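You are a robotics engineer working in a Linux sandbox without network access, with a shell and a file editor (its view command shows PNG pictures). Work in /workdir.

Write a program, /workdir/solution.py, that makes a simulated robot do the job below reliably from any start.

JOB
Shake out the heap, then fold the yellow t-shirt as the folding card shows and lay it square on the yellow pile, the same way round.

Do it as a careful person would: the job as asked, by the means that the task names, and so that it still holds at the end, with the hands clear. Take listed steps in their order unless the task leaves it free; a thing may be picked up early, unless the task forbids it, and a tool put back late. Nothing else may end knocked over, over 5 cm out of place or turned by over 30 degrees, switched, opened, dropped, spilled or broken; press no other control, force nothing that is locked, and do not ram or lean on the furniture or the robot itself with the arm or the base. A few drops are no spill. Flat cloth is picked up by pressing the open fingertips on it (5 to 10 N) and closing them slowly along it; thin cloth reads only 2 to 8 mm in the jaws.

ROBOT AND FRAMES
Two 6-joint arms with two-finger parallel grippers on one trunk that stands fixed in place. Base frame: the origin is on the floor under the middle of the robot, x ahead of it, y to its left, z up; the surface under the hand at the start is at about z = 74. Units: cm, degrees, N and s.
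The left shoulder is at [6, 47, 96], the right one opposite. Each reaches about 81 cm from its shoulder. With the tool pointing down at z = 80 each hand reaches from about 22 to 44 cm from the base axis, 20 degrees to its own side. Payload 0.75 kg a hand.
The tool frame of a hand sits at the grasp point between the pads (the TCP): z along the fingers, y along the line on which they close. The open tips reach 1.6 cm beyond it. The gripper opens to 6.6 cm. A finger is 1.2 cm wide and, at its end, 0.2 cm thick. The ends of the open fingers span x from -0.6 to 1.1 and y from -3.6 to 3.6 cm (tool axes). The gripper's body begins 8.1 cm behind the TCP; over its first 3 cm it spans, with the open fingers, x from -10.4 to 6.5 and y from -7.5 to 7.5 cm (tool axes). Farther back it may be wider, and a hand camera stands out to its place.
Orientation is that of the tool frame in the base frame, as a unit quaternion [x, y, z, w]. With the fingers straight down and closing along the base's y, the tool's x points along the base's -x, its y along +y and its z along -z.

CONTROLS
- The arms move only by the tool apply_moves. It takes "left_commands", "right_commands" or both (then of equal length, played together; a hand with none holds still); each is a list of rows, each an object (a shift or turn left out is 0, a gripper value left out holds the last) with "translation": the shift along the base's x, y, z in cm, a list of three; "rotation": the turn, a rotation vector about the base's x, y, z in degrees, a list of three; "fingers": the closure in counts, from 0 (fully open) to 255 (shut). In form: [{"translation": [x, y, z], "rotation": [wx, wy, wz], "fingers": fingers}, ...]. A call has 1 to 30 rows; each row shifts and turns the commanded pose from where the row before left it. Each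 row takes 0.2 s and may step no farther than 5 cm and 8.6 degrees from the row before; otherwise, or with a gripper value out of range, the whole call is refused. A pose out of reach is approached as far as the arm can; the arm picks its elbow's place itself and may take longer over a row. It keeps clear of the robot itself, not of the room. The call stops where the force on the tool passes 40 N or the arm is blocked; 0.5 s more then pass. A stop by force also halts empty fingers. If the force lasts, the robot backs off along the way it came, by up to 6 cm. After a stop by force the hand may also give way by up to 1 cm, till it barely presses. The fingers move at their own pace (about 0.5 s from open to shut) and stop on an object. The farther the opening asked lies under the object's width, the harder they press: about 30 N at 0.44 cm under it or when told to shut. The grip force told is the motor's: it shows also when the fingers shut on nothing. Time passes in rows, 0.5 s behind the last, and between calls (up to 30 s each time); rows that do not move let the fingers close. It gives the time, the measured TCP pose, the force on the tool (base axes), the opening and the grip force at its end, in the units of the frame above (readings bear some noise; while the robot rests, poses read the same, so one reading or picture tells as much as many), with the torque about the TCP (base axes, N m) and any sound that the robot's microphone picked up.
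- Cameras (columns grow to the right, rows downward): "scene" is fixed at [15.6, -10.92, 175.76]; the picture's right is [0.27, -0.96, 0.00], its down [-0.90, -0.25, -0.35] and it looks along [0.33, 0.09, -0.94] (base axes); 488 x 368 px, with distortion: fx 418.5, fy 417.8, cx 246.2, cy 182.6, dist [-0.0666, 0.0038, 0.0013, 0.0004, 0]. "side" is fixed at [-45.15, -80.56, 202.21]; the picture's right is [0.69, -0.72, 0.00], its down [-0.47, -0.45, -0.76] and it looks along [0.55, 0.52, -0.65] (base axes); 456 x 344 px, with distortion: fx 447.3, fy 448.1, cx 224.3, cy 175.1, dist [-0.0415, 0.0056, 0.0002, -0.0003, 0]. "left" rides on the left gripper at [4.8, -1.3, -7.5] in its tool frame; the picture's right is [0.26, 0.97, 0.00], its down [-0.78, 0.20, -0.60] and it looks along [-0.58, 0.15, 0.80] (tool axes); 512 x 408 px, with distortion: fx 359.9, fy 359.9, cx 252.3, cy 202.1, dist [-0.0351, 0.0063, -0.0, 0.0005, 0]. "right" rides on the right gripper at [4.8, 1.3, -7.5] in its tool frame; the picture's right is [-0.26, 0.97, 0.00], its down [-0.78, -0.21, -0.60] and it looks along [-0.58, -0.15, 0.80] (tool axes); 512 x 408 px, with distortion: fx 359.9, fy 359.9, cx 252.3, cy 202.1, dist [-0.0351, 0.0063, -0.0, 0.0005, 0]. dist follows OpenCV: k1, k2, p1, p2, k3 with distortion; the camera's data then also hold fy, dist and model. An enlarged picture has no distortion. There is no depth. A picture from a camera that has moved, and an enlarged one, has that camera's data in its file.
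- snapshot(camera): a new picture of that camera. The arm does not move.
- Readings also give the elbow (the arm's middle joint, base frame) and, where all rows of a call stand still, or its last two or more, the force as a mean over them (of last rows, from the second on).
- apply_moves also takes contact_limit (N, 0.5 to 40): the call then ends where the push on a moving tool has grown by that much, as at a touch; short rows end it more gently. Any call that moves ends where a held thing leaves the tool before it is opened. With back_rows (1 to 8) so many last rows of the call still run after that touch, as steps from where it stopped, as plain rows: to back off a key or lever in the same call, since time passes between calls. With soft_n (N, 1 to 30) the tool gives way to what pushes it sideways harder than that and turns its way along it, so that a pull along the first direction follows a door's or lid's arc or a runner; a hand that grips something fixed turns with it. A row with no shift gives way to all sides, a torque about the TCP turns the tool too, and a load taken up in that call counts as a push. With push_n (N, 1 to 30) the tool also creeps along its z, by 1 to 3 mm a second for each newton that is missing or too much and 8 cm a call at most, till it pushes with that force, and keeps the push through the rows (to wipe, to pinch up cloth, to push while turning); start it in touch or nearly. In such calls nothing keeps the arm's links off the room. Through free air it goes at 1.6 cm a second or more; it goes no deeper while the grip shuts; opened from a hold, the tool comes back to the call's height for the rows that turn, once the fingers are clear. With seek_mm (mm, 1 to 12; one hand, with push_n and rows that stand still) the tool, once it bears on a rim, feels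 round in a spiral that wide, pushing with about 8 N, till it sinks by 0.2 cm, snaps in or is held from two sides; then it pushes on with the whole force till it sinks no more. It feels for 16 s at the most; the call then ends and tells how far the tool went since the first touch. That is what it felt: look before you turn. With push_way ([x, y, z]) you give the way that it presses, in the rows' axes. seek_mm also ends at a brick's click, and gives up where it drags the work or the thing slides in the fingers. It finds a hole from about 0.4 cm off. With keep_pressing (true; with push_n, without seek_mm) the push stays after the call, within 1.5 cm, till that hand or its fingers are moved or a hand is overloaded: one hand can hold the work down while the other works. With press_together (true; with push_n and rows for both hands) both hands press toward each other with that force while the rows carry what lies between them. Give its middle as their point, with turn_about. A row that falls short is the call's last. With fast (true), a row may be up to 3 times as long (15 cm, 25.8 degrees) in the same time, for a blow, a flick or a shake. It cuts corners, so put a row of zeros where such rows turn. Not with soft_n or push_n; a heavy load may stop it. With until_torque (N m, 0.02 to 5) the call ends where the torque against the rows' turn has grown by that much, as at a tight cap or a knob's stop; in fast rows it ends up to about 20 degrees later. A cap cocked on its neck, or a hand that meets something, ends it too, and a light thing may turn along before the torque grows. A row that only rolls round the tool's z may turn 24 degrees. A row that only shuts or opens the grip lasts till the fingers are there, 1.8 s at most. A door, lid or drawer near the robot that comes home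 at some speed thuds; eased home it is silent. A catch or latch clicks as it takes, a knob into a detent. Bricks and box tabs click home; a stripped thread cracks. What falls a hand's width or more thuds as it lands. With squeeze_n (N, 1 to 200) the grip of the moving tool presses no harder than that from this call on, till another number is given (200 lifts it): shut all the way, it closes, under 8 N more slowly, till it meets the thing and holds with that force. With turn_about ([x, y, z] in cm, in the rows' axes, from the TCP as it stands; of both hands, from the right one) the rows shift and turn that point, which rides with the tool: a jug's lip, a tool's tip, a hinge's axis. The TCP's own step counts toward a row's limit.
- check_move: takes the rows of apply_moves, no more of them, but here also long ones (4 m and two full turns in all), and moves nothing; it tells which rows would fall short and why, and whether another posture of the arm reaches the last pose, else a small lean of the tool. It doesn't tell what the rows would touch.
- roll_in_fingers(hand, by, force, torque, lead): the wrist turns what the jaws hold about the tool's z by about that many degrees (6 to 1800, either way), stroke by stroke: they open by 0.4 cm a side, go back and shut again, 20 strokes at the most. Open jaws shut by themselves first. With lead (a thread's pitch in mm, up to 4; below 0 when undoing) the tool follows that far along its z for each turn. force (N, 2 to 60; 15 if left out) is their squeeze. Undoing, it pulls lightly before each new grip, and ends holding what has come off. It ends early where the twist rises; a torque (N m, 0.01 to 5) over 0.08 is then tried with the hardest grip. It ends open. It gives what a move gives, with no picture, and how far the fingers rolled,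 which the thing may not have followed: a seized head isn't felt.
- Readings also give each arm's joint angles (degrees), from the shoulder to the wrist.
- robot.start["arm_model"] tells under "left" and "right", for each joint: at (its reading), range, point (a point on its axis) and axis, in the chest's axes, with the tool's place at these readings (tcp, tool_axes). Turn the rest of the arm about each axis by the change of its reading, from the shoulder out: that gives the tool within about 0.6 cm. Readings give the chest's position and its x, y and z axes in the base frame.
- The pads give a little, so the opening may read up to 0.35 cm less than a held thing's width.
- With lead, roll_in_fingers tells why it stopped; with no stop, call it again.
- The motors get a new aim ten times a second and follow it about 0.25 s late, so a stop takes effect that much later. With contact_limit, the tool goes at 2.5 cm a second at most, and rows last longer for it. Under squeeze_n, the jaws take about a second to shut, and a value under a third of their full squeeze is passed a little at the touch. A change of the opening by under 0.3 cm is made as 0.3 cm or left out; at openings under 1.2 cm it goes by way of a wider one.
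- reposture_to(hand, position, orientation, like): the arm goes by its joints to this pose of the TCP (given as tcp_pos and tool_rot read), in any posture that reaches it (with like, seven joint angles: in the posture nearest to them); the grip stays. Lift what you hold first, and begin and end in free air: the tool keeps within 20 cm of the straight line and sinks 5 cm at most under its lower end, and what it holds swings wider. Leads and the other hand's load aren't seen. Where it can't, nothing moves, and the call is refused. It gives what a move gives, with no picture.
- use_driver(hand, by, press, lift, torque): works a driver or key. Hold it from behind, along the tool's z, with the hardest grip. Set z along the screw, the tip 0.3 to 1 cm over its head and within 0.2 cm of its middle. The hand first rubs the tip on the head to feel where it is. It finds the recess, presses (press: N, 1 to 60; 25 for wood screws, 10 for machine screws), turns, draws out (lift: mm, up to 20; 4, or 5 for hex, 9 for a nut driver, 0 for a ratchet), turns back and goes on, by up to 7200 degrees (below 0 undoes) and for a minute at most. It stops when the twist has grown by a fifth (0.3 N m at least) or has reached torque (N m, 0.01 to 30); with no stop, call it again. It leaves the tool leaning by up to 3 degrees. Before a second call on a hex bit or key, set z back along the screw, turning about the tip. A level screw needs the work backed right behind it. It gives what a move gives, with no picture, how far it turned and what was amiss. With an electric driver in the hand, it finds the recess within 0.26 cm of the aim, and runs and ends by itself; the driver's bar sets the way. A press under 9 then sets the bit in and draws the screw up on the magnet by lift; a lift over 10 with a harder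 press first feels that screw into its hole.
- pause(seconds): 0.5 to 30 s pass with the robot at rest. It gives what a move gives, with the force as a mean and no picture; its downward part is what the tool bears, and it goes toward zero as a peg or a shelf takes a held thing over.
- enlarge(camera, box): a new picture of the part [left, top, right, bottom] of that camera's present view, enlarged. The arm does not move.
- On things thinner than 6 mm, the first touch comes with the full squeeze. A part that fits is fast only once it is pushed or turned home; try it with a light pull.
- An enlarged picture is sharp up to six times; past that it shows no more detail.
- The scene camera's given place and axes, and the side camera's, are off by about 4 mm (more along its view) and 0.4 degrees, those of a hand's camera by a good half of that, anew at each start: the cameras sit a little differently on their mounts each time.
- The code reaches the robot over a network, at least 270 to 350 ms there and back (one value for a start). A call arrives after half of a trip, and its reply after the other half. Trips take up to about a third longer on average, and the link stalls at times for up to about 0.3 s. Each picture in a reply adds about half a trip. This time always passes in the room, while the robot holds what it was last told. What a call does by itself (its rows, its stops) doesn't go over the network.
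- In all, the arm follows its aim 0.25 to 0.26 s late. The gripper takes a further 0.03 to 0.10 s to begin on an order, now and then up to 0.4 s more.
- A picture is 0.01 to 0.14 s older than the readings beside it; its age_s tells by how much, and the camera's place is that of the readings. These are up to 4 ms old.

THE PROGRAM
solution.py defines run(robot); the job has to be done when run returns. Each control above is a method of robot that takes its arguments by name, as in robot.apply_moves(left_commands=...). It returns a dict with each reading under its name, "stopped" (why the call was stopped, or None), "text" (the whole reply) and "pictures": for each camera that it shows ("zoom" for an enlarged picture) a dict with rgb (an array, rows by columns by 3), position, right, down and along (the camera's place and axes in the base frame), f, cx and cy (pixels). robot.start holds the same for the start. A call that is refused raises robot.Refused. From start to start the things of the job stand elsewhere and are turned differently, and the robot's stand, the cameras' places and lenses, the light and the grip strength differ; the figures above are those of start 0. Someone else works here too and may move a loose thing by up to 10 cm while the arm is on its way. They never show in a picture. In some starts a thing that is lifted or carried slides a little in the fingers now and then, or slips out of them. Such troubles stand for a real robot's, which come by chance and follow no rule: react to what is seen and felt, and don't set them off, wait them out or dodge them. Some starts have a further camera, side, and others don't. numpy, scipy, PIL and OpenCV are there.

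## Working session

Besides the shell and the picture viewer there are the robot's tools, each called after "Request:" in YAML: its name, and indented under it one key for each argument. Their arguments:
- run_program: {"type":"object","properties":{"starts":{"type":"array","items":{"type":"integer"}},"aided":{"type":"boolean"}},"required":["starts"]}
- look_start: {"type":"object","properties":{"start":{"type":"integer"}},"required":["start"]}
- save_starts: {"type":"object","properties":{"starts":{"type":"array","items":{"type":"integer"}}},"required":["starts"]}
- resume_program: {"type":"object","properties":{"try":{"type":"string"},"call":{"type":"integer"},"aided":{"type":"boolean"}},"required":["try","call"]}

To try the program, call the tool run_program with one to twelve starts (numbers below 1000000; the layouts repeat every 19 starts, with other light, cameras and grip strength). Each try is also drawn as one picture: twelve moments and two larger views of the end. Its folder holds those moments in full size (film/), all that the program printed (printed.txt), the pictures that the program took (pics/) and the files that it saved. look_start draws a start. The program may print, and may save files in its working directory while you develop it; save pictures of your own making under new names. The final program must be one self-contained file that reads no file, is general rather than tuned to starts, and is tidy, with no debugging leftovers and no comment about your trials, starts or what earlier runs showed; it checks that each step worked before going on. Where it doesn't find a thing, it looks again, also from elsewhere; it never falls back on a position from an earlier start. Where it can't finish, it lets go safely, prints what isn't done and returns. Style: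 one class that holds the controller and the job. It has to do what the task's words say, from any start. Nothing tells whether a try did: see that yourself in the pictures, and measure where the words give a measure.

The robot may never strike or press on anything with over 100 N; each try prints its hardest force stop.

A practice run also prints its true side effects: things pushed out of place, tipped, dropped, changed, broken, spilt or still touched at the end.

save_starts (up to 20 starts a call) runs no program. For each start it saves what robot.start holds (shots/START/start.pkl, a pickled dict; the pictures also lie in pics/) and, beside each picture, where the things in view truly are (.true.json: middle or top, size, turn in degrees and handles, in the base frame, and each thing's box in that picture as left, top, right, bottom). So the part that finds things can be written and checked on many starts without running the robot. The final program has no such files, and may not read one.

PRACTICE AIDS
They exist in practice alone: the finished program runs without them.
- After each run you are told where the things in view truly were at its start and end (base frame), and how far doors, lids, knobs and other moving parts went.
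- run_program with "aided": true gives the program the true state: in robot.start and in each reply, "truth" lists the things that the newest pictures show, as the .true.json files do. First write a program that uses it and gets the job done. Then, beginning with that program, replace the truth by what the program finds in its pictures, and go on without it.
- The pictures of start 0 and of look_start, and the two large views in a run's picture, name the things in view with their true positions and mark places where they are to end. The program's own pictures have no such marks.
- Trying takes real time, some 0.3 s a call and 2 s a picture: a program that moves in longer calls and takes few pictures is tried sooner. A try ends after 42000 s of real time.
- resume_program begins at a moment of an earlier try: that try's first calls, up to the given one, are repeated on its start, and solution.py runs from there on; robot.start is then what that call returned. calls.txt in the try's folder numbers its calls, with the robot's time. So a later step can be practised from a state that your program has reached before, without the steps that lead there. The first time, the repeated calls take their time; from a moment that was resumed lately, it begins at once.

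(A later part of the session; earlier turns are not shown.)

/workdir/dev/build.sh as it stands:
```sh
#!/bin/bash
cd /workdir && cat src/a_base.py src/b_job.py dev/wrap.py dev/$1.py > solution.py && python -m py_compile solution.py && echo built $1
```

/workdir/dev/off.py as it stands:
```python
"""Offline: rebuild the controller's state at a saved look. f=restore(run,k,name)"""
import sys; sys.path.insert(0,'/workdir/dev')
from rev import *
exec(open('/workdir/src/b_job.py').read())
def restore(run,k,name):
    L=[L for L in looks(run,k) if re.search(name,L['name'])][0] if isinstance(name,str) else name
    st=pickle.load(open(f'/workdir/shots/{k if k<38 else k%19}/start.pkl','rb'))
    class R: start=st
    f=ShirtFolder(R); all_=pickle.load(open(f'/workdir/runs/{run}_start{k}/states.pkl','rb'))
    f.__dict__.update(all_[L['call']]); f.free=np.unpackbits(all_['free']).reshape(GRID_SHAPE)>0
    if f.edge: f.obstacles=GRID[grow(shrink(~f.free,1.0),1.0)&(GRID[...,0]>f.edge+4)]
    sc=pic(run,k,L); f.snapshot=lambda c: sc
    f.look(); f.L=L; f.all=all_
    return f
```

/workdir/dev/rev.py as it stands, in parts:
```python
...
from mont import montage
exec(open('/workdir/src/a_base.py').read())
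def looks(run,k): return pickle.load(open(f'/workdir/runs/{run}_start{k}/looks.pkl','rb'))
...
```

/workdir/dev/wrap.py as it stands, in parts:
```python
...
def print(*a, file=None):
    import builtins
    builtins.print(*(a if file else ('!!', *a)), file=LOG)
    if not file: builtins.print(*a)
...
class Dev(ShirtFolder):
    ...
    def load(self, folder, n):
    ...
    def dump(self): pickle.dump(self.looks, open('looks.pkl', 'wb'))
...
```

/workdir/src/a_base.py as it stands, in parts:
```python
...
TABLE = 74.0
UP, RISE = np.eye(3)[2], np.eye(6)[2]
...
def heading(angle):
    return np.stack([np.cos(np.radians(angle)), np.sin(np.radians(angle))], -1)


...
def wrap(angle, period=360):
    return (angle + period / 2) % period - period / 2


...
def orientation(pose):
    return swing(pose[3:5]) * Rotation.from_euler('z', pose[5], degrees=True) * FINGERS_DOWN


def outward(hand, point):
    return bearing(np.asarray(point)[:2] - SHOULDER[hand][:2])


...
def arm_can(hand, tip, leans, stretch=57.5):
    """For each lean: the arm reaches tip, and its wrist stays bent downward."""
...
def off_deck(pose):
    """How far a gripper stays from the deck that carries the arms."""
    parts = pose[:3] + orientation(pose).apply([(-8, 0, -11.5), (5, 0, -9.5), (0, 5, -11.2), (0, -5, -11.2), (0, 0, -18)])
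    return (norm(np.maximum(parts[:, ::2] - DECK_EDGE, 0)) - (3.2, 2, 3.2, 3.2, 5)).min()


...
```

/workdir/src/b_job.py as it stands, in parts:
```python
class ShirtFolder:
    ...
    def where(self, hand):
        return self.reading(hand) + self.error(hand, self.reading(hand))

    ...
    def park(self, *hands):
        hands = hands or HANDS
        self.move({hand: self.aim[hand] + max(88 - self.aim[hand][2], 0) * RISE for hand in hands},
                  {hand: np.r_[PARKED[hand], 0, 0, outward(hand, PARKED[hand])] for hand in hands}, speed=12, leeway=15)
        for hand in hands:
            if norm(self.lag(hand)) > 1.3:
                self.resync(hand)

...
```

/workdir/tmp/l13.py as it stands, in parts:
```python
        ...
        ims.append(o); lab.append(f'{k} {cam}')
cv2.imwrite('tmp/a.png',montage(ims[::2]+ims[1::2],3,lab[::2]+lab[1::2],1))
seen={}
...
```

```bash
cd /workdir; head -c 1500 runs/050_start2/log.txt; echo; grep -h '#' runs/050_start*/log.txt | cut -d' ' -f9- | sed 's/[0-9.]\+/N/g' | sort | uniq -c | sort -rn | cut -c1-420 | head -12; for k in 1 2 4 8; do grep MAP runs/050_start$k/log.txt; done
```

```text
variant {'K': 2}
[1] start 6r wall 3 t 2.3  left joints allow a turn about the tool's z of: [170.0, -170.0] | right joints allow a turn about the tool's z of: [170.0, -170.0]
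     l [20.0, 61.7, 104.6, 0.6, -1.0, 47.0] err [-0.0, -0.3, 0.6] F [-0.8, -1.7, -2.2] w 6.61 q [-48, -30, 0, 118, 1, 92, 0]
     r [20.2, -65.5, 104.1, 0.6, 0.6, -53.6] err [0.2, 0.5, 0.1] F [-1.1, 1.8, -1.2] w 6.61 q [-53, -24, 0, 114, 1, 90, 0]
16 {'stopped': None, 'text': "left hand would fall short: row 16 (row 16: the arm would meet the robot's body; short by 3.7 cm and 0.0 degrees; no clear posture reaches the last pose from here; it does with the tool turned by [-23.0, 19.0, -4.0] degrees about the base axes)", 'left hand would fall short': "row 16 (row 16: the arm would meet the robot's body; short by 3.7 cm and 0.0 degrees; no clear posture reaches the last pose from here; it does with the tool turned by [-23.0, 19.0, -4.0] degrees about the base axes)", 'truth': [{'name': 'yellow t-shirt', 'centre': [42.2, -2.9, 77.5], 'corners': [[32.5, 3.9, 74.3], [44.1, -12.8, 80.0], [51.3, -6.5, 77.1], [44.8, 9.2, 74.5]], 'top_z': 84.3, 'own_corners': [[42.4, -9.4, 74.1], [39.8, -3.0, 74.1], [46.9, 6.6, 74.1], [46.7, -2.0, 74.1]], 'lies_open': 0.17, 'neck': [44.8, -2.2, 81.6]}, {'name': 'amethyst box', 'centre': [33.5, -62.8, 75.7], 'size': [6.2, 4.6, 3.4], 'yaw': -85.0, 'tilt': 0, 'foot_top_z': [74.0, 77.4]}, {'name': 'malachite box', 'centre': [33.5, -52.6, 75.7], 'size': [6.2, 4.6, 3.4], 'yaw': -96.0, '
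    624 'every row is in reach'
    156 "left hand would fall short: row N (row N: the arm would meet the robot's body; short by N cm and N degrees; no clear posture reaches the last pose from here; it does with the tool turned by [-N, N, -N] degrees about the base axes)"
     45 "left hand would fall short: row N, N (row N: the arm would meet the robot's body; short by N cm and N degrees; no clear posture reaches the last pose from here; it does with the tool turned by [-N, N, -N] degrees about the base axes)"
     44 "left hand would fall short: row N (row N: the arm would meet the robot's body; short by N cm and N degrees; no clear posture reaches the last pose from here; it does with the tool turned by [-N, N, N] degrees about the base axes)"
     41 "left hand would fall short: row N, N (row N: the arm would meet the robot's body; short by N cm and N degrees; no clear posture reaches the last pose from here)"
      9 "left hand would fall short: row N, N (row N: the arm would meet the robot's body; short by N cm and N degrees; no clear posture reaches the last pose from here; it does with the tool turned by [N, N, N] degrees about the base axes)"
      8 "left hand would fall short: row N, N (row N: the arm would meet the robot's body; short by N cm and N degrees; no clear posture reaches the last pose from here; it does with the tool turned by [-N, N, N] degrees about the base axes)"
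      7 "left hand would fall short: row N (row N: the arm would meet the robot's body; short by N cm and N degrees; no clear posture reaches the last pose from here; it does with the tool turned by [N, N, N] degrees about the base axes)"
      2 "left hand would fall short: row N (row N: the arm would meet the robot's body; short by N cm and N degrees; another posture of the arm reaches the last pose)"
MAP y 17 way 5 facing 180 lean -12 turn -122 BAD -0.5 BAD -0.5 ok  -0.5 ok  -0.5 ok  -0.5 ok  -0.5 ok  -0.5 ok  -0.5 ok  -0.5
MAP y 17 way 5 facing 180 lean -4 turn -122 BAD  0.8 ok   0.8 ok   0.8 ok   0.8 ok   0.8 ok   0.8 ok   0.8 ok   0.9 ok   1.2
MAP y 17 way 5 facing 180 lean 4 turn -122 ok   1.9 ok   1.9 ok   1.9 ok   1.9 ok   1.9 ok   1.9 ok   2.1 ok   2.4 ok   2.9
MAP y 17 way 5 facing 180 lean 12 turn -122 ok   2.8 ok   2.8 ok   2.8 ok   2.8 ok   2.9 ok   3.2 ok   3.6 ok   4.1 ok   4.7
MAP y 17 way 5 facing 180 lean 20 turn -122 ok   3.4 ok   3.4 ok   3.5 ok   3.7 ok   4.1 ok   4.5 ok   5.1 ok   5.7 ok   6.4
MAP y 17 way 5 facing 0 lean 0 turn 58 BAD  0.6 ok   0.6 ok   0.6 ok   0.7 ok   1.0 ok   1.6 ok   2.4 ok   3.2 ok   4.1
MAP y 17 way 5 facing 0 lean 6 turn 58 BAD  0.0 BAD  0.0 ok   0.0 ok   0.0 ok   0.1 ok   0.6 ok   1.3 ok   2.1 ok   3.0
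MAP y 17 way 5 facing 0 lean 12 turn 58 BAD -0.6 BAD -0.6 ok  -0.6 ok  -0.6 ok  -0.6 ok  -0.5 ok   0.1 ok   1.0 ok   1.9
MAP y 17 way 5 facing 0 lean 18 turn 58 BAD -1.4 BAD -1.4 BAD -1.4 BAD -1.4 BAD -1.4 BAD -1.4 ok  -1.0 ok  -0.1 ok   0.9
MAP y 17 way 5 facing 0 lean 24 turn 58 BAD -2.0 BAD -2.0 BAD -2.0 BAD -2.0 BAD -2.0 BAD -2.0 BAD -1.9 BAD -0.9 ok   0.1
MAP y 17 way 5 facing 0 lean 30 turn 58 BAD -2.0 BAD -2.0 BAD -2.0 BAD -2.0 BAD -2.0 BAD -2.0 BAD -2.0 BAD -1.5 ok  -0.5
MAP y 21 way 5 facing 180 lean -12 turn -126 BAD -0.5 BAD -0.5 ok  -0.5 ok  -0.5 ok  -0.5 ok  -0.5 ok  -0.5 ok  -0.5 ok  -0.5
MAP y 21 way 5 facing 180 lean -4 turn -126 BAD  0.8 ok   0.8 ok   0.8 ok   0.8 ok   0.8 ok   0.8 ok   0.8 ok   0.9 ok   1.2
MAP y 21 way 5 facing 180 lean 4 turn -126 ok   1.9 ok   1.9 ok   1.9 ok   1.9 ok   1.9 ok   1.9 ok   2.1 ok   2.4 ok   2.9
MAP y 21 way 5 facing 180 lean 12 turn -126 ok   2.8 ok   2.8 ok   2.8 ok   2.8 ok   2.9 ok   3.2 ok   3.6 ok   4.1 ok   4.7
MAP y 21 way 5 facing 180 lean 20 turn -126 ok   3.4 ok   3.4 ok   3.5 ok   3.7 ok   4.1 ok   4.5 ok   5.1 ok   5.7 ok   6.4
MAP y 21 way 5 facing 0 lean 0 turn 54 BAD  0.6 ok   0.6 ok   0.6 ok   0.7 ok   1.0 ok   1.6 ok   2.4 ok   3.2 ok   4.1
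MAP y 21 way 5 facing 0 lean 6 turn 54 BAD  0.0 BAD  0.0 ok   0.0 ok   0.0 ok   0.1 ok   0.6 ok   1.3 ok   2.1 ok   3.0
MAP y 21 way 5 facing 0 lean 12 turn 54 BAD -0.6 BAD -0.6 ok  -0.6 ok  -0.6 ok  -0.6 ok  -0.5 ok   0.1 ok   1.0 ok   1.9
MAP y 21 way 5 facing 0 lean 18 turn 54 BAD -1.4 BAD -1.4 BAD -1.4 BAD -1.4 BAD -1.4 BAD -1.4 ok  -1.0 ok  -0.1 ok   0.9
MAP y 21 way 5 facing 0 lean 24 turn 54 BAD -2.0 BAD -2.0 BAD -2.0 BAD -2.0 BAD -2.0 BAD -2.0 BAD -1.9 BAD -0.9 ok   0.1
MAP y 21 way 5 facing 0 lean 30 turn 54 BAD -2.0 BAD -2.0 BAD -2.0 BAD -2.0 BAD -2.0 BAD -2.0 BAD -2.0 BAD -1.5 ok  -0.5
MAP y 29 way 5 facing 180 lean -12 turn -136 BAD -0.5 BAD -0.5 ok  -0.5 ok  -0.5 ok  -0.5 ok  -0.5 ok  -0.5 ok  -0.5 ok  -0.5
MAP y 29 way 5 facing 180 lean -4 turn -136 BAD  0.8 ok   0.8 ok   0.8 ok   0.8 ok   0.8 ok   0.8 ok   0.8 ok   0.9 ok   1.2
MAP y 29 way 5 facing 180 lean 4 turn -136 ok   1.9 ok   1.9 ok   1.9 ok   1.9 ok   1.9 ok   1.9 ok   2.1 ok   2.4 ok   2.9
MAP y 29 way 5 facing 180 lean 12 turn -136 ok   2.8 ok   2.8 ok   2.8 ok   2.8 ok   2.9 ok   3.2 ok   3.6 ok   4.1 ok   4.7
MAP y 29 way 5 facing 180 lean 20 turn -136 ok   3.4 ok   3.4 ok   3.5 ok   3.7 ok   4.1 ok   4.5 ok   5.1 ok   5.7 ok   6.4
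MAP y 29 way 5 facing 0 lean 0 turn 44 BAD  0.6 ok   0.6 ok   0.6 ok   0.7 ok   1.0 ok   1.6 ok   2.4 ok   3.2 ok   4.1
MAP y 29 way 5 facing 0 lean 6 turn 44 BAD  0.0 BAD  0.0 ok   0.0 ok   0.0 ok   0.1 ok   0.6 ok   1.3 ok   2.1 ok   3.0
MAP y 29 way 5 facing 0 lean 12 turn 44 BAD -0.6 BAD -0.6 BAD -0.6 BAD -0.6 BAD -0.6 ok  -0.5 ok   0.1 ok   1.0 ok   1.9
MAP y 29 way 5 facing 0 lean 18 turn 44 BAD -1.4 BAD -1.4 BAD -1.4 BAD -1.4 BAD -1.4 BAD -1.4 BAD -1.0 ok  -0.1 ok   0.9
MAP y 29 way 5 facing 0 lean 24 turn 44 BAD -2.0 BAD -2.0 BAD -2.0 BAD -2.0 BAD -2.0 BAD -2.0 BAD -1.9 BAD -0.9 ok   0.1
MAP y 29 way 5 facing 0 lean 30 turn 44 BAD -2.0 BAD -2.0 BAD -2.0 BAD -2.0 BAD -2.0 BAD -2.0 BAD -2.0 BAD -1.5 ok  -0.5
MAP y 21 way -15 facing 180 lean -12 turn -146 BAD -0.5 BAD -0.5 BAD -0.5 ok  -0.5 ok  -0.5 ok  -0.5 ok  -0.5 ok  -0.5 ok  -0.4
MAP y 21 way -15 facing 180 lean -4 turn -146 BAD  0.8 BAD  0.8 ok   0.8 ok   0.8 ok   0.8 ok   0.8 ok   0.8 ok   0.9 ok   1.3
MAP y 21 way -15 facing 180 lean 4 turn -146 BAD  1.5 ok   1.9 ok   1.9 ok   1.9 ok   1.9 ok   2.0 ok   2.2 ok   2.5 ok   3.0
MAP y 21 way -15 facing 180 lean 12 turn -146 ok   2.1 ok   2.8 ok   2.8 ok   2.8 ok   2.9 ok   3.2 ok   3.6 ok   4.2 ok   4.8
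MAP y 21 way -15 facing 180 lean 20 turn -146 ok   2.9 ok   3.4 ok   3.5 ok   3.7 ok   4.1 ok   4.6 ok   5.1 ok   5.8 ok   6.5
MAP y 21 way -15 facing 0 lean 0 turn 34 BAD  0.6 BAD  0.6 ok   0.6 ok   0.7 ok   1.1 ok   1.7 ok   2.5 ok   3.3 ok   4.2
MAP y 21 way -15 facing 0 lean 6 turn 34 BAD  0.0 BAD  0.0 BAD  0.0 ok   0.0 ok   0.2 ok   0.7 ok   1.4 ok   2.3 ok   3.2
MAP y 21 way -15 facing 0 lean 12 turn 34 BAD -0.6 BAD -0.6 BAD -0.6 BAD -0.6 BAD -0.6 ok  -0.4 ok   0.3 ok   1.2 ok   2.1
MAP y 21 way -15 facing 0 lean 18 turn 34 BAD -1.4 BAD -1.4 BAD -1.4 BAD -1.4 BAD -1.4 BAD -1.4 BAD -0.8 ok   0.2 ok   1.1
MAP y 21 way -15 facing 0 lean 24 turn 34 BAD -2.0 BAD -2.0 BAD -2.0 BAD -2.0 BAD -2.0 BAD -2.0 BAD -1.6 BAD -0.6 ok   0.4
MAP y 21 way -15 facing 0 lean 30 turn 34 BAD -2.0 BAD -2.0 BAD -2.0 BAD -2.0   n/a      n/a      n/a      n/a      n/a   
```

```bash
cd /workdir; cat tmp/ps.py; echo ------; cat dev/mock2.py; grep -n "push\|EXPECT\|body" runs/047_start48/log.txt | grep -v "r push" | tail -12 | cut -c1-330; grep -n "errors" runs/047_start48/log.txt runs/047_start81/log.txt
```

```text
"""Offline: fetch and return the pile with noisy pushes, for each layout."""
import sys; sys.path.insert(0,'/workdir/dev')
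from off import *
import time
by={}
for run in('040','041','042','043'):
    for k in starts(run):
        if os.path.exists(f'runs/{run}_start{k}/looks.pkl') and looks(run,k) and looks(run,k)[0]['name'].endswith('survey'): by[k%19]=(run,k)
rng=np.random.default_rng(1); N=int(sys.argv[1])
for lay in [int(a) for a in sys.argv[2:]] or sorted(by):
    run,k=by[lay]; LL=looks(run,k); f=restore(run,k,[L for L in LL if 'loose' in L['name']][0]); home=f.pile.copy()
    f.move=lambda *a,**k:None; f.park=lambda *a:None
    def look():
        d=f.pile-f.pile_was[-1]; n=norm(d[:2]); f.pile=f.pile+np.r_[rng.normal(0,.7,2),rng.normal(0,2.5+.2*n)-.15*d[2]]; cnt[0]+=1
    f.look=look; f.shirt=(abs(GRID-(40,1))<(10,12.5)).all(-1); out=[]; t=time.process_time()
    for i in range(N):
        f.pile=home.copy(); f.pile_was=[]; cnt=[0]
        f.make_room(); ym=rng.uniform(8.5,12); f.shirt=(abs(GRID-(40,ym-12.5))<(10,12.5)).all(-1)
        try: f.fetch_pile(); ok=''
        except RuntimeError: ok=f"X{np.round(f.pile).tolist()},{ym:.1f} "
        n=cnt[0]; at_=f.pile.copy()
        f.return_pile()
        e=f.pile-home; out.append(f"{ok}{n}+{cnt[0]-n}:{norm(e[:2]):.1f}/{e[2]:.0f}"+(f' {np.round(at_).tolist()}' if norm(e[:2])>4.3 else ''))
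    print(lay,np.round(home).tolist(),' '.join(out),f'cpu {(time.process_time()-t)/N:.1f}',flush=True)
------
"""Dry run with drawn cloth: catches plain errors in the motion code."""
import sys,os,pickle,numpy as np,cv2
sys.path.insert(0,'/workdir/dev'); from mock import Mock; from geo import load_pic
k=int(sys.argv[1]); d=f'/workdir/tmp/mock/start{k}'; os.makedirs(d,exist_ok=True); os.chdir(d)
sys.path.insert(0,'/workdir'); import solution as S
class M(Mock):
    def __init__(s,k):
        super().__init__(k); import glob; p=[p for p in sorted(glob.glob('/workdir/runs/04[123]_start*')) if int(p.split('start')[-1])%19==k%19][-1]; s.base=dict(pickle.load(open(p+'/looks.pkl','rb'))[0]['pic'],rgb=cv2.imread(p+'/v01_survey.png')[:,:,::-1].copy()); s.r['text']=''; s.r['stopped']=None
    def snapshot(s,camera): return {'pictures':{camera:s.base if camera=='scene' else s.start['pictures'][camera]},'stopped':None,'text':''}
m=M(k)
def fill(poly):
    im=np.zeros(S.GRID_SHAPE,np.uint8); cv2.fillPoly(im,[S.to_cell(poly).round().astype(np.int32)],1); return im>0
look0=S.ShirtFolder.look; st={'far':0,'hem':0}
def look(f,*o):
    keep=f.pile; look0(f,*o); ph=f.phase; poly=None
    if keep is not None: f.pile=keep
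    if ph=='hang_and_trail':
        r=f.where('right')[:2]; poly=r+np.array([(5,0),(8,30),(0,48),(-8,30),(-5,0)])
    elif ph=='hang_and_drape':
        l=f.where('left')[:2]; poly=l+(S.OUTLINE-(19,-28))@S.axes(312)
    elif ph in('spread_out','shake_out'): poly=S.place(S.OUTLINE,f.frame)
    elif ph=='turn_over': poly=S.place(np.maximum(S.OUTLINE,(-10.1,-99)),f.frame); f.view.purple[:]=False
    elif ph=='fold_far_side': poly=S.place(np.clip(S.OUTLINE,(-10.1,-99),(10.1,99)),f.frame)
    elif ph=='fold_hem':
        if f.held and f.aim['left'][2]>84: poly=S.place(np.clip(S.OUTLINE,(-10.1,-20),(10.1,99))-(0,-13-S.place((0,10.5),f.frame)[1]),f.frame)
        else: poly=S.place(np.clip(S.OUTLINE,(-10.1,-12),(10.1,99)),f.frame)
    elif ph in("clear_pile","make_room",'fetch_pile','return_pile','stack','smooth'): f.shirt,f.rim=st['shirt']
    if poly is not None: f.shirt=fill(poly); f.rim=S.GRID[S.border(f.shirt)]; st['shirt']=f.shirt,f.rim
S.ShirtFolder.look=look
S.ShirtFolder.width=lambda f,h: max(f.state[h+'_gripper_width'],.6)
S.SOFT=('does not lie square','smooth and face'); S.MOST_ATTEMPTS=2; S.run(m)
221:  push [204.5, 9.5, -16.0, 24.0] left [62.5, 34.4, 75.1, 7.3, 3.3, 24.5]
229:  push [287.5, 6.5, -12.0, 24.0] left [37.8, 41.5, 75.1, 3.6, -11.4, 107.5]
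296:  push [98.0, 6.5, 8.0, 0.0] left [44.3, 7.5, 75.1, -1.1, 7.9, -82.0]
304:  push [19.0, 9.5, 4.0, 0.0] left [22.6, 21.1, 75.1, 3.8, 1.3, -161.0]
305:[162] return_pile 15r wall 3732 t 357.8  left hand out of reach, approached as far as the arm can: row 15 (row 15: the arm would meet the robot's body; short by 3.6 cm and 0.0 degrees) | left joints allow a turn about the tool's z of: [30.0, 0.0]
307:[163] return_pile 13r wall 3734 t 358.9  left hand out of reach, approached as far as the arm can: row 1 (row 1: the arm would meet the robot's body; short by 3.3 cm and 0.0 degrees) | left joints allow a turn about the tool's z of: [30.0, 0.0]
309:!! EXPECT a hand did not get where it was sent
runs/047_start48/log.txt:9:  errors [0.7, -0.2, 0.4, -1.9, 1.8, 0.3, -0.1, 0.5, -2.5, 2.3] [0.3, 0.1, -0.1] [0.3, -0.4, 0.2] edge 19.5 right -43.400000000000006
runs/047_start81/log.txt:9:  errors [-0.5, -0.4, -0.1, 2.4, 0.6, 0.5, -0.4, -0.6, -0.8, 1.0] [0.1, 0.1, -0.1] [-0.0, -0.1, -0.1] edge 25.75 right -39.0
```

```bash
cd /workdir; cat > dev/cm.py <<'EOF'

WALL = 900
SOFT = ()
def variant(start): return {'K': start}
def main(d):
    d.park(); rng = np.random.default_rng(d.K); out = []
    while len(out) < 300:
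        x, y, way, facing = rng.uniform(19.5, 28), rng.uniform(8, 40), rng.uniform(-40, 40), rng.choice([0, 180])
        lean = rng.uniform(-16, 20) if facing else rng.uniform(-14, 26)
        turn = wrap(way + facing - outward('left', (x, y)))
        pose = np.r_[x, y, TABLE + rng.uniform(0.6, 2.2), lean * heading(way + facing) + rng.normal(0, 2.5, 2), outward('left', (x, y)) + turn]
        if abs(turn) > 160 or not arm_can('left', pose[:3], pose[None, 3:5], 58.0)[0]: continue
        aim, sent = dict(d.aim), dict(d.sent)
        rows = d.rows({'left': pose + 14 * RISE}, ['left'], 14)['left'] + d.rows({'left': pose}, ['left'], 4.5)['left']
        d.aim, d.sent = aim, sent
        r = d.robot.check_move(left_commands=rows[:30])
        out.append((pose, r['text']))
    pickle.dump(out, open('map.pkl', 'wb'))
EOF
dev/build.sh cm
```

```text
built cm
```

Request:
run_program:
  starts: [0,1,2,3,4,5]
  aided: true

```text
start 0: the program ran to its end; ended at 134 s after 301 calls; force stops 0; side effects: none; picture: runs/051_start0/film.png
truly, at the start (base frame, cm): yellow t-shirt middle [40.8, -9.1, 77.5], its own corners (two of the hem, then the upper outer ends) [[42.4, -15.5, 74.1], [38.4, -9.7, 74.1], [43.3, 1.2, 74.1], [45.0, -7.3, 74.1]], the middle of its top edge [43.2, -7.9, 81.6], 17% lying open; folded yellow t-shirt middle [40.5, 24.6, 77.1], turned -85.0 degrees; folded yellow t-shirt middle [41.7, 25.4, 75.0], turned -88.0 degrees; malachite box middle [33.5, -52.6, 75.7], turned -96.0 degrees; azurite box middle [42.7, -52.6, 75.7], turned -83.0 degrees; folding card middle [73.0, 14.4, 88.5], turned -95.0 degrees
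truly, at the end (base frame, cm): yellow t-shirt middle [40.8, -9.1, 77.5], its own corners (two of the hem, then the upper outer ends) [[42.4, -15.5, 74.1], [38.4, -9.7, 74.1], [43.3, 1.2, 74.1], [45.0, -7.3, 74.1]], the middle of its top edge [43.2, -7.9, 81.6], 17% lying open; amethyst box middle [33.5, -62.8, 75.7], turned -85.0 degrees; malachite box middle [33.5, -52.6, 75.7], turned -96.0 degrees; brown carton left bottom flap middle [35.0, -78.5, 74.8], turned to 0.0 degrees (shut 90.0, open 0.0); pyrite box middle [42.7, -62.8, 75.7], turned -93.0 degrees; brown carton front bottom flap middle [34.6, -82.0, 74.2], turned to 0.0 degrees (shut 90.0, open 0.0); azurite box middle [42.7, -52.6, 75.7], turned -83.0 degrees; brown carton left wall middle [43.0, -78.5, 74.8], turned to 2.0 degrees (shut 90.0, open 0.0)
truly, parts that move: brown carton left wall turns from 90 (shut) to 0 (open) degrees: 2 at the start, 2 to 2 on the way, 2 at the end; brown carton left bottom flap turns from 90 (shut) to 0 (open) degrees: 0 at the start, 0 to 0 on the way, 0 at the end; brown carton front bottom flap turns from 90 (shut) to 0 (open) degrees: 0 at the start, 0 to 0 on the way, 0 at the end

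start 1: the program ran to its end; ended at 141 s after 301 calls; force stops 0; side effects: none; picture: runs/051_start1/film.png
truly, at the start (base frame, cm): yellow t-shirt middle [46.6, -0.7, 77.5], its own corners (two of the hem, then the upper outer ends) [[51.2, -5.3, 74.1], [44.9, -2.4, 74.1], [43.4, 9.5, 74.1], [49.2, 3.1, 74.1]], the middle of its top edge [48.0, 1.6, 81.6], 17% lying open; folded yellow t-shirt middle [46.7, 21.5, 77.1], turned -80.0 degrees; folded yellow t-shirt middle [47.8, 22.8, 75.0], turned -83.0 degrees
truly, at the end (base frame, cm): yellow t-shirt middle [46.6, -0.7, 77.5], its own corners (two of the hem, then the upper outer ends) [[51.2, -5.3, 74.1], [44.9, -2.4, 74.1], [43.4, 9.5, 74.1], [49.2, 3.1, 74.1]], the middle of its top edge [48.0, 1.6, 81.6], 17% lying open; amethyst box middle [33.5, -62.8, 75.7], turned -85.0 degrees; malachite box middle [33.5, -52.6, 75.7], turned -96.0 degrees; brown carton left bottom flap middle [35.0, -78.5, 74.8], turned to 0.0 degrees (shut 90.0, open 0.0); pyrite box middle [42.7, -62.8, 75.7], turned -93.0 degrees; brown carton front bottom flap middle [34.6, -82.0, 74.2], turned to 0.0 degrees (shut 90.0, open 0.0); azurite box middle [42.7, -52.6, 75.7], turned -83.0 degrees; brown carton left wall middle [43.0, -78.5, 74.8], turned to 2.0 degrees (shut 90.0, open 0.0); brown carton middle [43.0, -82.0, 74.2], turned -90.0 degrees
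truly, parts that move: brown carton left bottom flap turns from 90 (shut) to 0 (open) degrees: 0 at the start, 0 to 0 on the way, 0 at the end; brown carton front bottom flap turns from 90 (shut) to 0 (open) degrees: 0 at the start, 0 to 0 on the way, 0 at the end; brown carton left wall turns from 90 (shut) to 0 (open) degrees: 2 at the start, 2 to 2 on the way, 2 at the end

start 2: the program ran to its end; ended at 137 s after 301 calls; force stops 0; side effects: none; picture: runs/051_start2/film.png
truly, at the start (base frame, cm): yellow t-shirt middle [42.2, -2.9, 77.5], its own corners (two of the hem, then the upper outer ends) [[42.4, -9.4, 74.1], [39.8, -3.0, 74.1], [46.9, 6.6, 74.1], [46.7, -2.0, 74.1]], the middle of its top edge [44.8, -2.2, 81.6], 17% lying open; folded yellow t-shirt middle [51.0, 27.2, 77.1], turned -73.0 degrees; folded yellow t-shirt middle [52.0, 28.5, 75.0], turned -75.0 degrees; malachite box middle [33.5, -52.6, 75.7], turned -96.0 degrees; azurite box middle [42.7, -52.6, 75.7], turned -83.0 degrees
truly, at the end (base frame, cm): yellow t-shirt middle [42.2, -2.9, 77.5], its own corners (two of the hem, then the upper outer ends) [[42.4, -9.4, 74.1], [39.8, -3.0, 74.1], [46.9, 6.6, 74.1], [46.7, -2.0, 74.1]], the middle of its top edge [44.8, -2.2, 81.6], 17% lying open; amethyst box middle [33.5, -62.8, 75.7], turned -85.0 degrees; malachite box middle [33.5, -52.6, 75.7], turned -96.0 degrees; brown carton left bottom flap middle [35.0, -78.5, 74.8], turned to 0.0 degrees (shut 90.0, open 0.0); pyrite box middle [42.7, -62.8, 75.7], turned -93.0 degrees; brown carton front bottom flap middle [34.6, -82.0, 74.2], turned to 0.0 degrees (shut 90.0, open 0.0); azurite box middle [42.7, -52.6, 75.7], turned -83.0 degrees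; brown carton left wall middle [43.0, -78.5, 74.8], turned to 2.0 degrees (shut 90.0, open 0.0)
truly, parts that move: brown carton left bottom flap turns from 90 (shut) to 0 (open) degrees: 0 at the start, 0 to 0 on the way, 0 at the end; brown carton front bottom flap turns from 90 (shut) to 0 (open) degrees: 0 at the start, 0 to 0 on the way, 0 at the end; brown carton left wall turns from 90 (shut) to 0 (open) degrees: 2 at the start, 2 to 2 on the way, 2 at the end

start 3: the program ran to its end; ended at 120 s after 301 calls; force stops 0; side effects: none; picture: runs/051_start3/film.png
truly, at the start (base frame, cm): yellow t-shirt middle [44.9, -8.4, 77.5], its own corners (two of the hem, then the upper outer ends) [[47.4, -14.4, 74.1], [42.6, -9.3, 74.1], [45.9, 2.2, 74.1], [48.7, -5.9, 74.1]], the middle of its top edge [47.1, -6.7, 81.6], 17% lying open; folded yellow t-shirt middle [40.7, 22.7, 77.1], turned -85.0 degrees; folded yellow t-shirt middle [41.9, 23.5, 75.0], turned -87.0 degrees
truly, at the end (base frame, cm): yellow t-shirt middle [44.9, -8.4, 77.5], its own corners (two of the hem, then the upper outer ends) [[47.4, -14.4, 74.1], [42.6, -9.3, 74.1], [45.9, 2.2, 74.1], [48.7, -5.9, 74.1]], the middle of its top edge [47.1, -6.7, 81.6], 17% lying open; amethyst box middle [33.5, -62.8, 75.7], turned -85.0 degrees; malachite box middle [33.5, -52.6, 75.7], turned -96.0 degrees; brown carton left bottom flap middle [35.0, -78.5, 74.8], turned to 0.0 degrees (shut 90.0, open 0.0); pyrite box middle [42.7, -62.8, 75.7], turned -93.0 degrees; brown carton front bottom flap middle [34.6, -82.0, 74.2], turned to 0.0 degrees (shut 90.0, open 0.0); azurite box middle [42.7, -52.6, 75.7], turned -83.0 degrees; brown carton left wall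 middle [43.0, -78.5, 74.8], turned to 2.0 degrees (shut 90.0, open 0.0); brown carton middle [43.0, -82.0, 74.2], turned -90.0 degrees
truly, parts that move: brown carton left bottom flap turns from 90 (shut) to 0 (open) degrees: 0 at the start, 0 to 0 on the way, 0 at the end; brown carton front bottom flap turns from 90 (shut) to 0 (open) degrees: 0 at the start, 0 to 0 on the way, 0 at the end; brown carton left wall turns from 90 (shut) to 0 (open) degrees: 2 at the start, 2 to 2 on the way, 2 at the end

start 4: the program ran to its end; ended at 128 s after 301 calls; force stops 0; side effects: none; picture: runs/051_start4/film.png
truly, at the start (base frame, cm): yellow t-shirt middle [39.3, -1.8, 77.5], its own corners (two of the hem, then the upper outer ends) [[40.6, -8.1, 74.1], [36.9, -2.3, 74.1], [42.3, 8.4, 74.1], [43.6, -0.1, 74.1]], the middle of its top edge [41.7, -0.6, 81.6], 17% lying open; folded yellow t-shirt middle [37.4, 36.2, 77.1], turned -85.0 degrees; folded yellow t-shirt middle [38.6, 37.1, 75.0], turned -87.0 degrees; folding card middle [67.6, 3.0, 88.5], turned -74.0 degrees
truly, at the end (base frame, cm): yellow t-shirt middle [39.3, -1.8, 77.5], its own corners (two of the hem, then the upper outer ends) [[40.6, -8.1, 74.1], [36.9, -2.3, 74.1], [42.3, 8.4, 74.1], [43.6, -0.1, 74.1]], the middle of its top edge [41.7, -0.6, 81.6], 17% lying open; amethyst box middle [28.5, -57.8, 75.7], turned -85.0 degrees; brown carton left bottom flap middle [30.0, -73.5, 74.8], turned to 0.0 degrees (shut 90.0, open 0.0); brown carton front bottom flap middle [29.6, -77.0, 74.2], turned to 0.0 degrees (shut 90.0, open 0.0); pyrite box middle [37.7, -57.8, 75.7], turned -93.0 degrees; malachite box middle [28.5, -47.6, 75.7], turned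 -96.0 degrees; brown carton left wall middle [38.0, -73.5, 74.8], turned to 2.0 degrees (shut 90.0, open 0.0); brown carton middle [38.0, -77.0, 74.2], turned -90.0 degrees; azurite box middle [37.7, -47.6, 75.7], turned -83.0 degrees; brown carton back bottom flap middle [29.6, -91.0, 75.1], turned to 0.0 degrees (shut 90.0, open 0.0); brown carton left top flap middle [46.0, -73.5, 74.8], turned to 0.0 degrees (shut 90.0, open 0.0); folded yellow t-shirt middle [37.4, 36.2, 77.1], turned -85.0 degrees; brown carton front top flap middle [46.4, -77.0, 74.2], turned to 0.0 degrees (shut 90.0, open 0.0); folded yellow t-shirt middle [38.6, 37.1, 75.0], turned -87.0 degrees; brown carton back wall middle [38.0, -91.0, 75.1], turned to 178.0 degrees (shut 90.0, open 0.0)
truly, parts that move: brown carton left bottom flap turns from 90 (shut) to 0 (open) degrees: 0 at the start, 0 to 0 on the way, 0 at the end; brown carton front bottom flap turns from 90 (shut) to 0 (open) degrees: 0 at the start, 0 to 0 on the way, 0 at the end; brown carton left wall turns from 90 (shut) to 0 (open) degrees: 2 at the start, 2 to 2 on the way, 2 at the end; brown carton back bottom flap turns from 90 (shut) to 0 (open) degrees: 0 at the start, 0 to 0 on the way, 0 at the end; brown carton left top flap turns from 90 (shut) to 0 (open) degrees: 0 at the start, 0 to 0 on the way, 0 at the end; brown carton front top flap turns from 90 (shut) to 0 (open) degrees: 0 at the start, 0 to 0 on the way, 0 at the end; brown carton back wall turns from 90 (shut) to 0 (open) degrees: 178 at the start, 178 to 178 on the way, 178 at the end

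start 5: the program ran to its end; ended at 121 s after 301 calls; force stops 0; side effects: none; picture: runs/051_start5/film.png
truly, at the start (base frame, cm): yellow t-shirt middle [41.0, 1.0, 77.5], its own corners (two of the hem, then the upper outer ends) [[45.1, -4.0, 74.1], [39.1, -0.5, 74.1], [38.9, 11.5, 74.1], [44.0, 4.5, 74.1]], the middle of its top edge [42.6, 3.2, 81.6], 17% lying open; folded yellow t-shirt middle [46.2, 42.4, 77.1], turned -90.0 degrees; folded yellow t-shirt middle [47.1, 42.8, 75.0], turned -92.0 degrees; folding card middle [79.0, 29.4, 88.5], turned -98.0 degrees; malachite box middle [33.5, -42.6, 75.7], turned -96.0 degrees; azurite box middle [42.7, -42.6, 75.7], turned -83.0 degrees
truly, at the end (base frame, cm): yellow t-shirt middle [41.0, 1.0, 77.5], its own corners (two of the hem, then the upper outer ends) [[45.1, -4.0, 74.1], [39.1, -0.5, 74.1], [38.9, 11.5, 74.1], [44.0, 4.5, 74.1]], the middle of its top edge [42.6, 3.2, 81.6], 17% lying open; brown carton left bottom flap middle [35.0, -68.5, 74.8], turned to 0.0 degrees (shut 90.0, open 0.0); brown carton front bottom flap middle [34.6, -72.0, 74.2], turned to 0.0 degrees (shut 90.0, open 0.0); amethyst box middle [33.5, -52.8, 75.7], turned -85.0 degrees; brown carton left wall middle [43.0, -68.5, 74.8], turned to 2.0 degrees (shut 90.0, open 0.0); brown carton back bottom flap middle [34.6, -86.0, 75.1], turned to 0.0 degrees (shut 90.0, open 0.0); brown carton middle [43.0, -72.0, 74.2], turned -90.0 degrees; pyrite box middle [42.7, -52.8, 75.7], turned -93.0 degrees; malachite box middle [33.5, -42.6, 75.7], turned -96.0 degrees; brown carton back wall middle [43.0, -86.0, 75.1], turned to 178.0 degrees (shut 90.0, open 0.0); folded yellow t-shirt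 middle [46.2, 42.4, 77.1], turned -90.0 degrees; brown carton left top flap middle [51.0, -68.5, 74.8], turned to 0.0 degrees (shut 90.0, open 0.0); azurite box middle [42.7, -42.6, 75.7], turned -83.0 degrees
truly, parts that move: brown carton left bottom flap turns from 90 (shut) to 0 (open) degrees: 0 at the start, 0 to 0 on the way, 0 at the end; brown carton front bottom flap turns from 90 (shut) to 0 (open) degrees: 0 at the start, 0 to 0 on the way, 0 at the end; brown carton left wall turns from 90 (shut) to 0 (open) degrees: 2 at the start, 2 to 2 on the way, 2 at the end; brown carton back bottom flap turns from 90 (shut) to 0 (open) degrees: 0 at the start, 0 to 0 on the way, 0 at the end; brown carton back wall turns from 90 (shut) to 0 (open) degrees: 178 at the start, 178 to 178 on the way, 178 at the end; brown carton left top flap turns from 90 (shut) to 0 (open) degrees: 0 at the start, 0 to 0 on the way, 0 at the end
```

```bash
cd /workdir; cat > tmp/bm.py <<'EOF'
import pickle,glob,numpy as np
exec(open('src/a_base.py').read())
D=[d for f in glob.glob('runs/051_start*/map.pkl') for d in pickle.load(open(f,'rb'))]
P=np.array([d[0] for d in D]); bad=np.array(['body' in d[1] for d in D]); print(len(P),bad.mean(), set(d[1][:70] for d in D if 'body' not in d[1]))
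R=[orientation(p) for p in P]; M=np.array([r.as_matrix() for r in R])
fac0=np.cos(np.radians(P[:,5]))>0
im=np.full((520,1240,3),255,np.uint8)
for j,sel in enumerate((~fac0,fac0)):
    for p,b in zip(P[sel],bad[sel]):
        cv2.circle(im,(int(20+620*j+(p[0]-19)*60),int(260-p[3]*8)),2+int(abs(wrap(p[5],180))/10),(0,0,255) if b else (0,160,0),1)
    for x in range(19,29): cv2.putText(im,str(x),(20+620*j+(x-19)*60-8,510),0,.4,(0,0,0))
    for l in range(-20,30,10): cv2.putText(im,str(l),(620*j,264-l*8),0,.4,(0,0,0))
cv2.imwrite('tmp/a.png',im)
from scipy.optimize import minimize
for sel in(~fac0,fac0):
    X=np.c_[np.ones(sel.sum()),P[sel,0]-22,P[sel,3],abs(wrap(P[sel,5],180)),wrap(P[sel,5],180),P[sel,2]-75.1,P[sel,1]-24]; y=np.where(bad[sel],-1,1)
    w=minimize(lambda w: np.logaddexp(0,-y*(X@w)).sum()+.01*w@w,np.zeros(7)).x; print(np.round(w/w[1],3),w[1],((X@w)*y<0).sum())
EOF
python tmp/bm.py
```

```text
1800 0.3511111111111111 {'every row is in reach'}
[ 1.531  1.    -0.122 -0.083  0.006  0.086 -0.019] 3.646820903936662 24
[ 0.602  1.    -0.166 -0.057  0.005  0.321  0.004] 2.74422952712898 63
```

View /workdir/tmp/a.png

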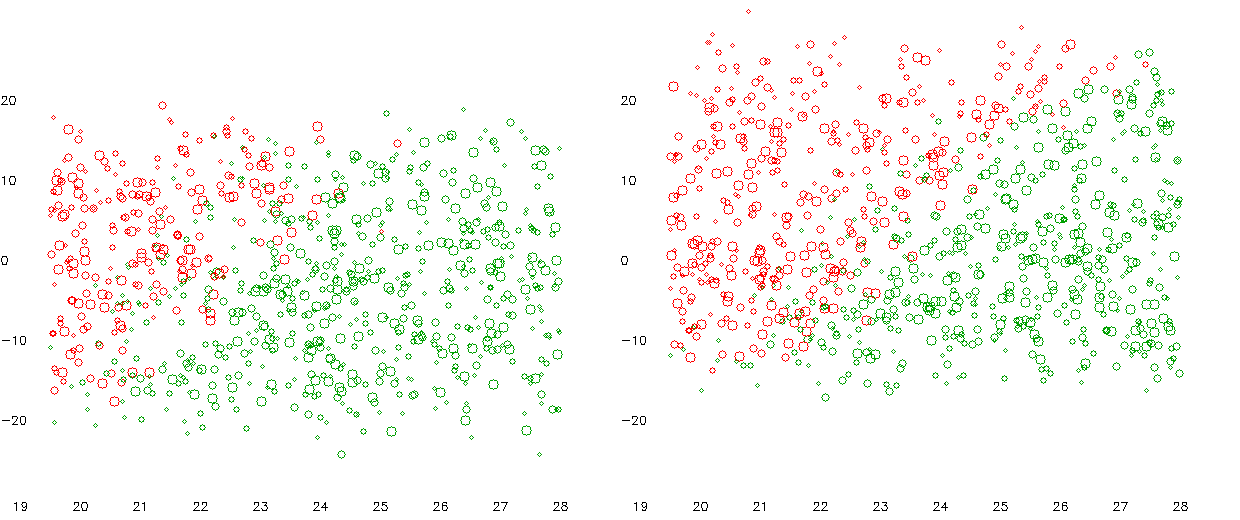

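```bash
cd /workdir; cat >> tmp/bm.py <<'EOF'
for parts in ([(0,4.6,-7),(0,-4.6,-7),(1.5,0,-15)],[(0.5,4.5,-7),(0.5,-4.5,-7),(0.5,0,-15)],[(0.5,4,-8),(0.5,-4,-8),(0.5,0,-14)],[(0.5,4,-8),(0.5,-4,-8)],[(0.7,4,-9),(0.7,-4,-9)]):
    v=(P[:,None,:3]+np.einsum('nij,kj->nki',M,np.array(parts,float)))[...,0].min(1)
    print(parts,'highest bad',np.round(np.sort(v[bad])[-8:],1),'ok quantiles',np.round(np.percentile(v[~bad],[0,1,3,6]),1))
    ok=np.array([off_deck(p)>0.5 for p in P]); print('    with off_deck',np.round(np.sort(v[bad&ok])[-8:],1))
EOF
python tmp/bm.py
```

```text
1800 0.3511111111111111 {'every row is in reach'}
[ 1.531  1.    -0.122 -0.083  0.006  0.086 -0.019] 3.646820903936662 24
[ 0.602  1.    -0.166 -0.057  0.005  0.321  0.004] 2.74422952712898 63
[(0, 4.6, -7), (0, -4.6, -7), (1.5, 0, -15)] highest bad [20.9 21.  21.4 21.7 21.8 21.9 22.3 24.4] ok quantiles [17.9 19.4 20.1 20.6]
    with off_deck [20.9 20.9 20.9 21.  21.4 21.8 21.9 22.3]
[(0.5, 4.5, -7), (0.5, -4.5, -7), (0.5, 0, -15)] highest bad [21.3 21.4 21.9 22.  22.3 22.4 22.8 24.6] ok quantiles [18.7 20.  20.5 20.8]
    with off_deck [21.  21.1 21.1 21.4 21.9 22.3 22.4 22.8]
[(0.5, 4, -8), (0.5, -4, -8), (0.5, 0, -14)] highest bad [21.6 21.6 22.  22.1 22.4 22.4 22.9 24.6] ok quantiles [19.  20.2 20.7 20.9]
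    with off_deck [21.3 21.3 21.5 21.6 22.  22.4 22.4 22.9]
[(0.5, 4, -8), (0.5, -4, -8)] highest bad [22.4 22.5 22.5 22.6 22.9 22.9 23.  24.9] ok quantiles [19.9 20.5 20.8 21.1]
    with off_deck [21.3 21.3 21.5 21.6 22.  22.4 22.4 22.9]
[(0.7, 4, -9), (0.7, -4, -9)] highest bad [22.1 22.2 22.3 22.5 22.6 22.7 23.1 25. ] ok quantiles [19.5 20.3 20.5 21. ]
    with off_deck [21.7 21.7 21.7 21.9 22.2 22.6 22.7 23.1]
```

```bash
cd /workdir; grep -h "side shift\|plan \|EXPECT" runs/047_start202/log.txt | head -20; echo; grep -h "side shift\|plan \|EXPECT" runs/047_start94/log.txt | head -20; echo; grep -h "side shift\|plan \|EXPECT\|spot" runs/047_start85/log.txt | cut -c1-150| head -20; cat tmp/cov2.py; cat dev/off.py
```

```text
  side shift None right -17.200000000000003
  side shift [ 0.19233269 -0.33189797  0.        ] right -21.400000000000006
  plan [39.4, -6.9, -90.0] [26.1, 61.4]
  plan [39.4, -6.9, -90.0] [26.1, 61.4]
  plan [39.4, -6.9, -90.0] [26.1, 61.4]
  plan [39.4, -6.9, -90.0] [26.1, 61.4]
!! EXPECT a part of the shirt is out of reach
  plan [39.4, -6.9, -90.0] [26.1, 61.4]
!! EXPECT a move was stopped (stopped in row 12 (left hand): the arm was blocked; the commanded pose is now the measured one)
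  plan [39.4, -6.9, -90.0] [26.1, 61.4]
  plan [39.4, -6.9, -90.0] [26.1, 61.4]
  plan [39.4, -6.9, -90.0] [26.1, 61.4]
!! EXPECT the shirt stays rumpled

  side shift None right -27.400000000000006
  plan [45.3, -12.9, -90.0] [20.1, 69.6]
  plan [45.3, -12.9, -90.0] [20.1, 69.6]
  plan [45.3, -12.9, -90.0] [20.1, 69.6]
!! EXPECT the shirt does not lie square on the pile
  plan [45.3, -12.9, -90.0] [20.1, 69.6]
  plan [45.3, -12.9, -90.0] [20.1, 69.6]
!! EXPECT a hand did not get where it was sent
!! EXPECT a hand did not get where it was sent
!! EXPECT a move was stopped (stopped in row 9 (left hand): the force on the tool passed its limit at 40 N (the readings are from after the stop); the commanded pose is now the measured one)
  plan [45.3, -12.9, -90.0] [20.1, 69.6]

  side shift None right -53.400000000000006
  plan [42.0, -33.9, -90.0] [-0.9, 76.8]
  plan [42.0, -29.0, -90.0] [4.0, 76.2]
  plan [42.0, -29.0, -90.0] [4.0, 76.2]
  spot False corners [[-10.8, -10.1], [-12.9, 5.2], [7.6, 9.7], [9.2, -11.1]]
  spot False corners [[-10.8, -10.2], [-13.4, 9.6], [7.3, 12.1], [9.3, -11.1]]
!! EXPECT the shirt does not lie smooth and face up on the pile
  plan [42.0, -30.2, -90.0] [2.8, 76.4]
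  plan [42.0, -30.2, -90.0] [2.8, 76.4]
  plan [42.0, -29.0, -90.0] [4.0, 76.2]
  plan [42.0, -29.0, -90.0] [4.0, 76.2]
  spot False corners [[-9.7, -11.0], [-12.2, 5.2], [8.3, 8.8], [10.9, -9.4]]
  spot False corners [[-9.7, -11.1], [-12.4, 10.2], [7.0, 10.5], [11.0, -9.2]]
!! EXPECT the shirt does not lie smooth and face up on the pile
  plan [42.0, -29.0, -90.0] [4.0, 76.2]
exec(open('/workdir/tmp/cov.py').read().split('ims={')[0])
G=GRID[::2,::2]
for d in sorted(glob.glob('shots/*'),key=lambda d:int(d.split('/')[1])):
    k=int(d.split('/')[1]); st=pickle.load(open(d+'/start.pkl','rb')); l=k%19; e,b=lay[l]
    if l==13: continue
    P=st['pictures']; a=seen(P['scene']); s=seen(P['side']); out=[]
    for m in (a,a|s):
        r=max(G[~m&(G[...,0]>e+4)&(G[...,0]<54)&(G[...,1]<-10)][:,1].max(initial=-65),b+3.9); out.append(round(max(min(r+53,12),r+49.5,6),1))
    zone=(abs(G-(36,22))<(5,6)).all(-1); pv=[round(seen(P[c],80.6)[zone].mean(),2) for c in('scene','side')]
    zone=(abs(G-(e+6,10))<(4,6)).all(-1); hv=[round(m[zone].mean(),2) for m in(a,a|s)]
    if out[0]>17 or pv[0]<1 or hv[0]<1: print(k,l,'hem',out,'print',pv,'near hem',hv)
"""Offline: rebuild the controller's state at a saved look. f=restore(run,k,name)"""
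import sys; sys.path.insert(0,'/workdir/dev')
from rev import *
exec(open('/workdir/src/b_job.py').read())
def restore(run,k,name):
    L=[L for L in looks(run,k) if re.search(name,L['name'])][0] if isinstance(name,str) else name
    st=pickle.load(open(f'/workdir/shots/{k if k<38 else k%19}/start.pkl','rb'))
    class R: start=st
    f=ShirtFolder(R); all_=pickle.load(open(f'/workdir/runs/{run}_start{k}/states.pkl','rb'))
    f.__dict__.update(all_[L['call']]); f.free=np.unpackbits(all_['free']).reshape(GRID_SHAPE)>0
    if f.edge: f.obstacles=GRID[grow(shrink(~f.free,1.0),1.0)&(GRID[...,0]>f.edge+4)]
    sc=pic(run,k,L); f.snapshot=lambda c: sc
    f.look(); f.L=L; f.all=all_
    return f
```

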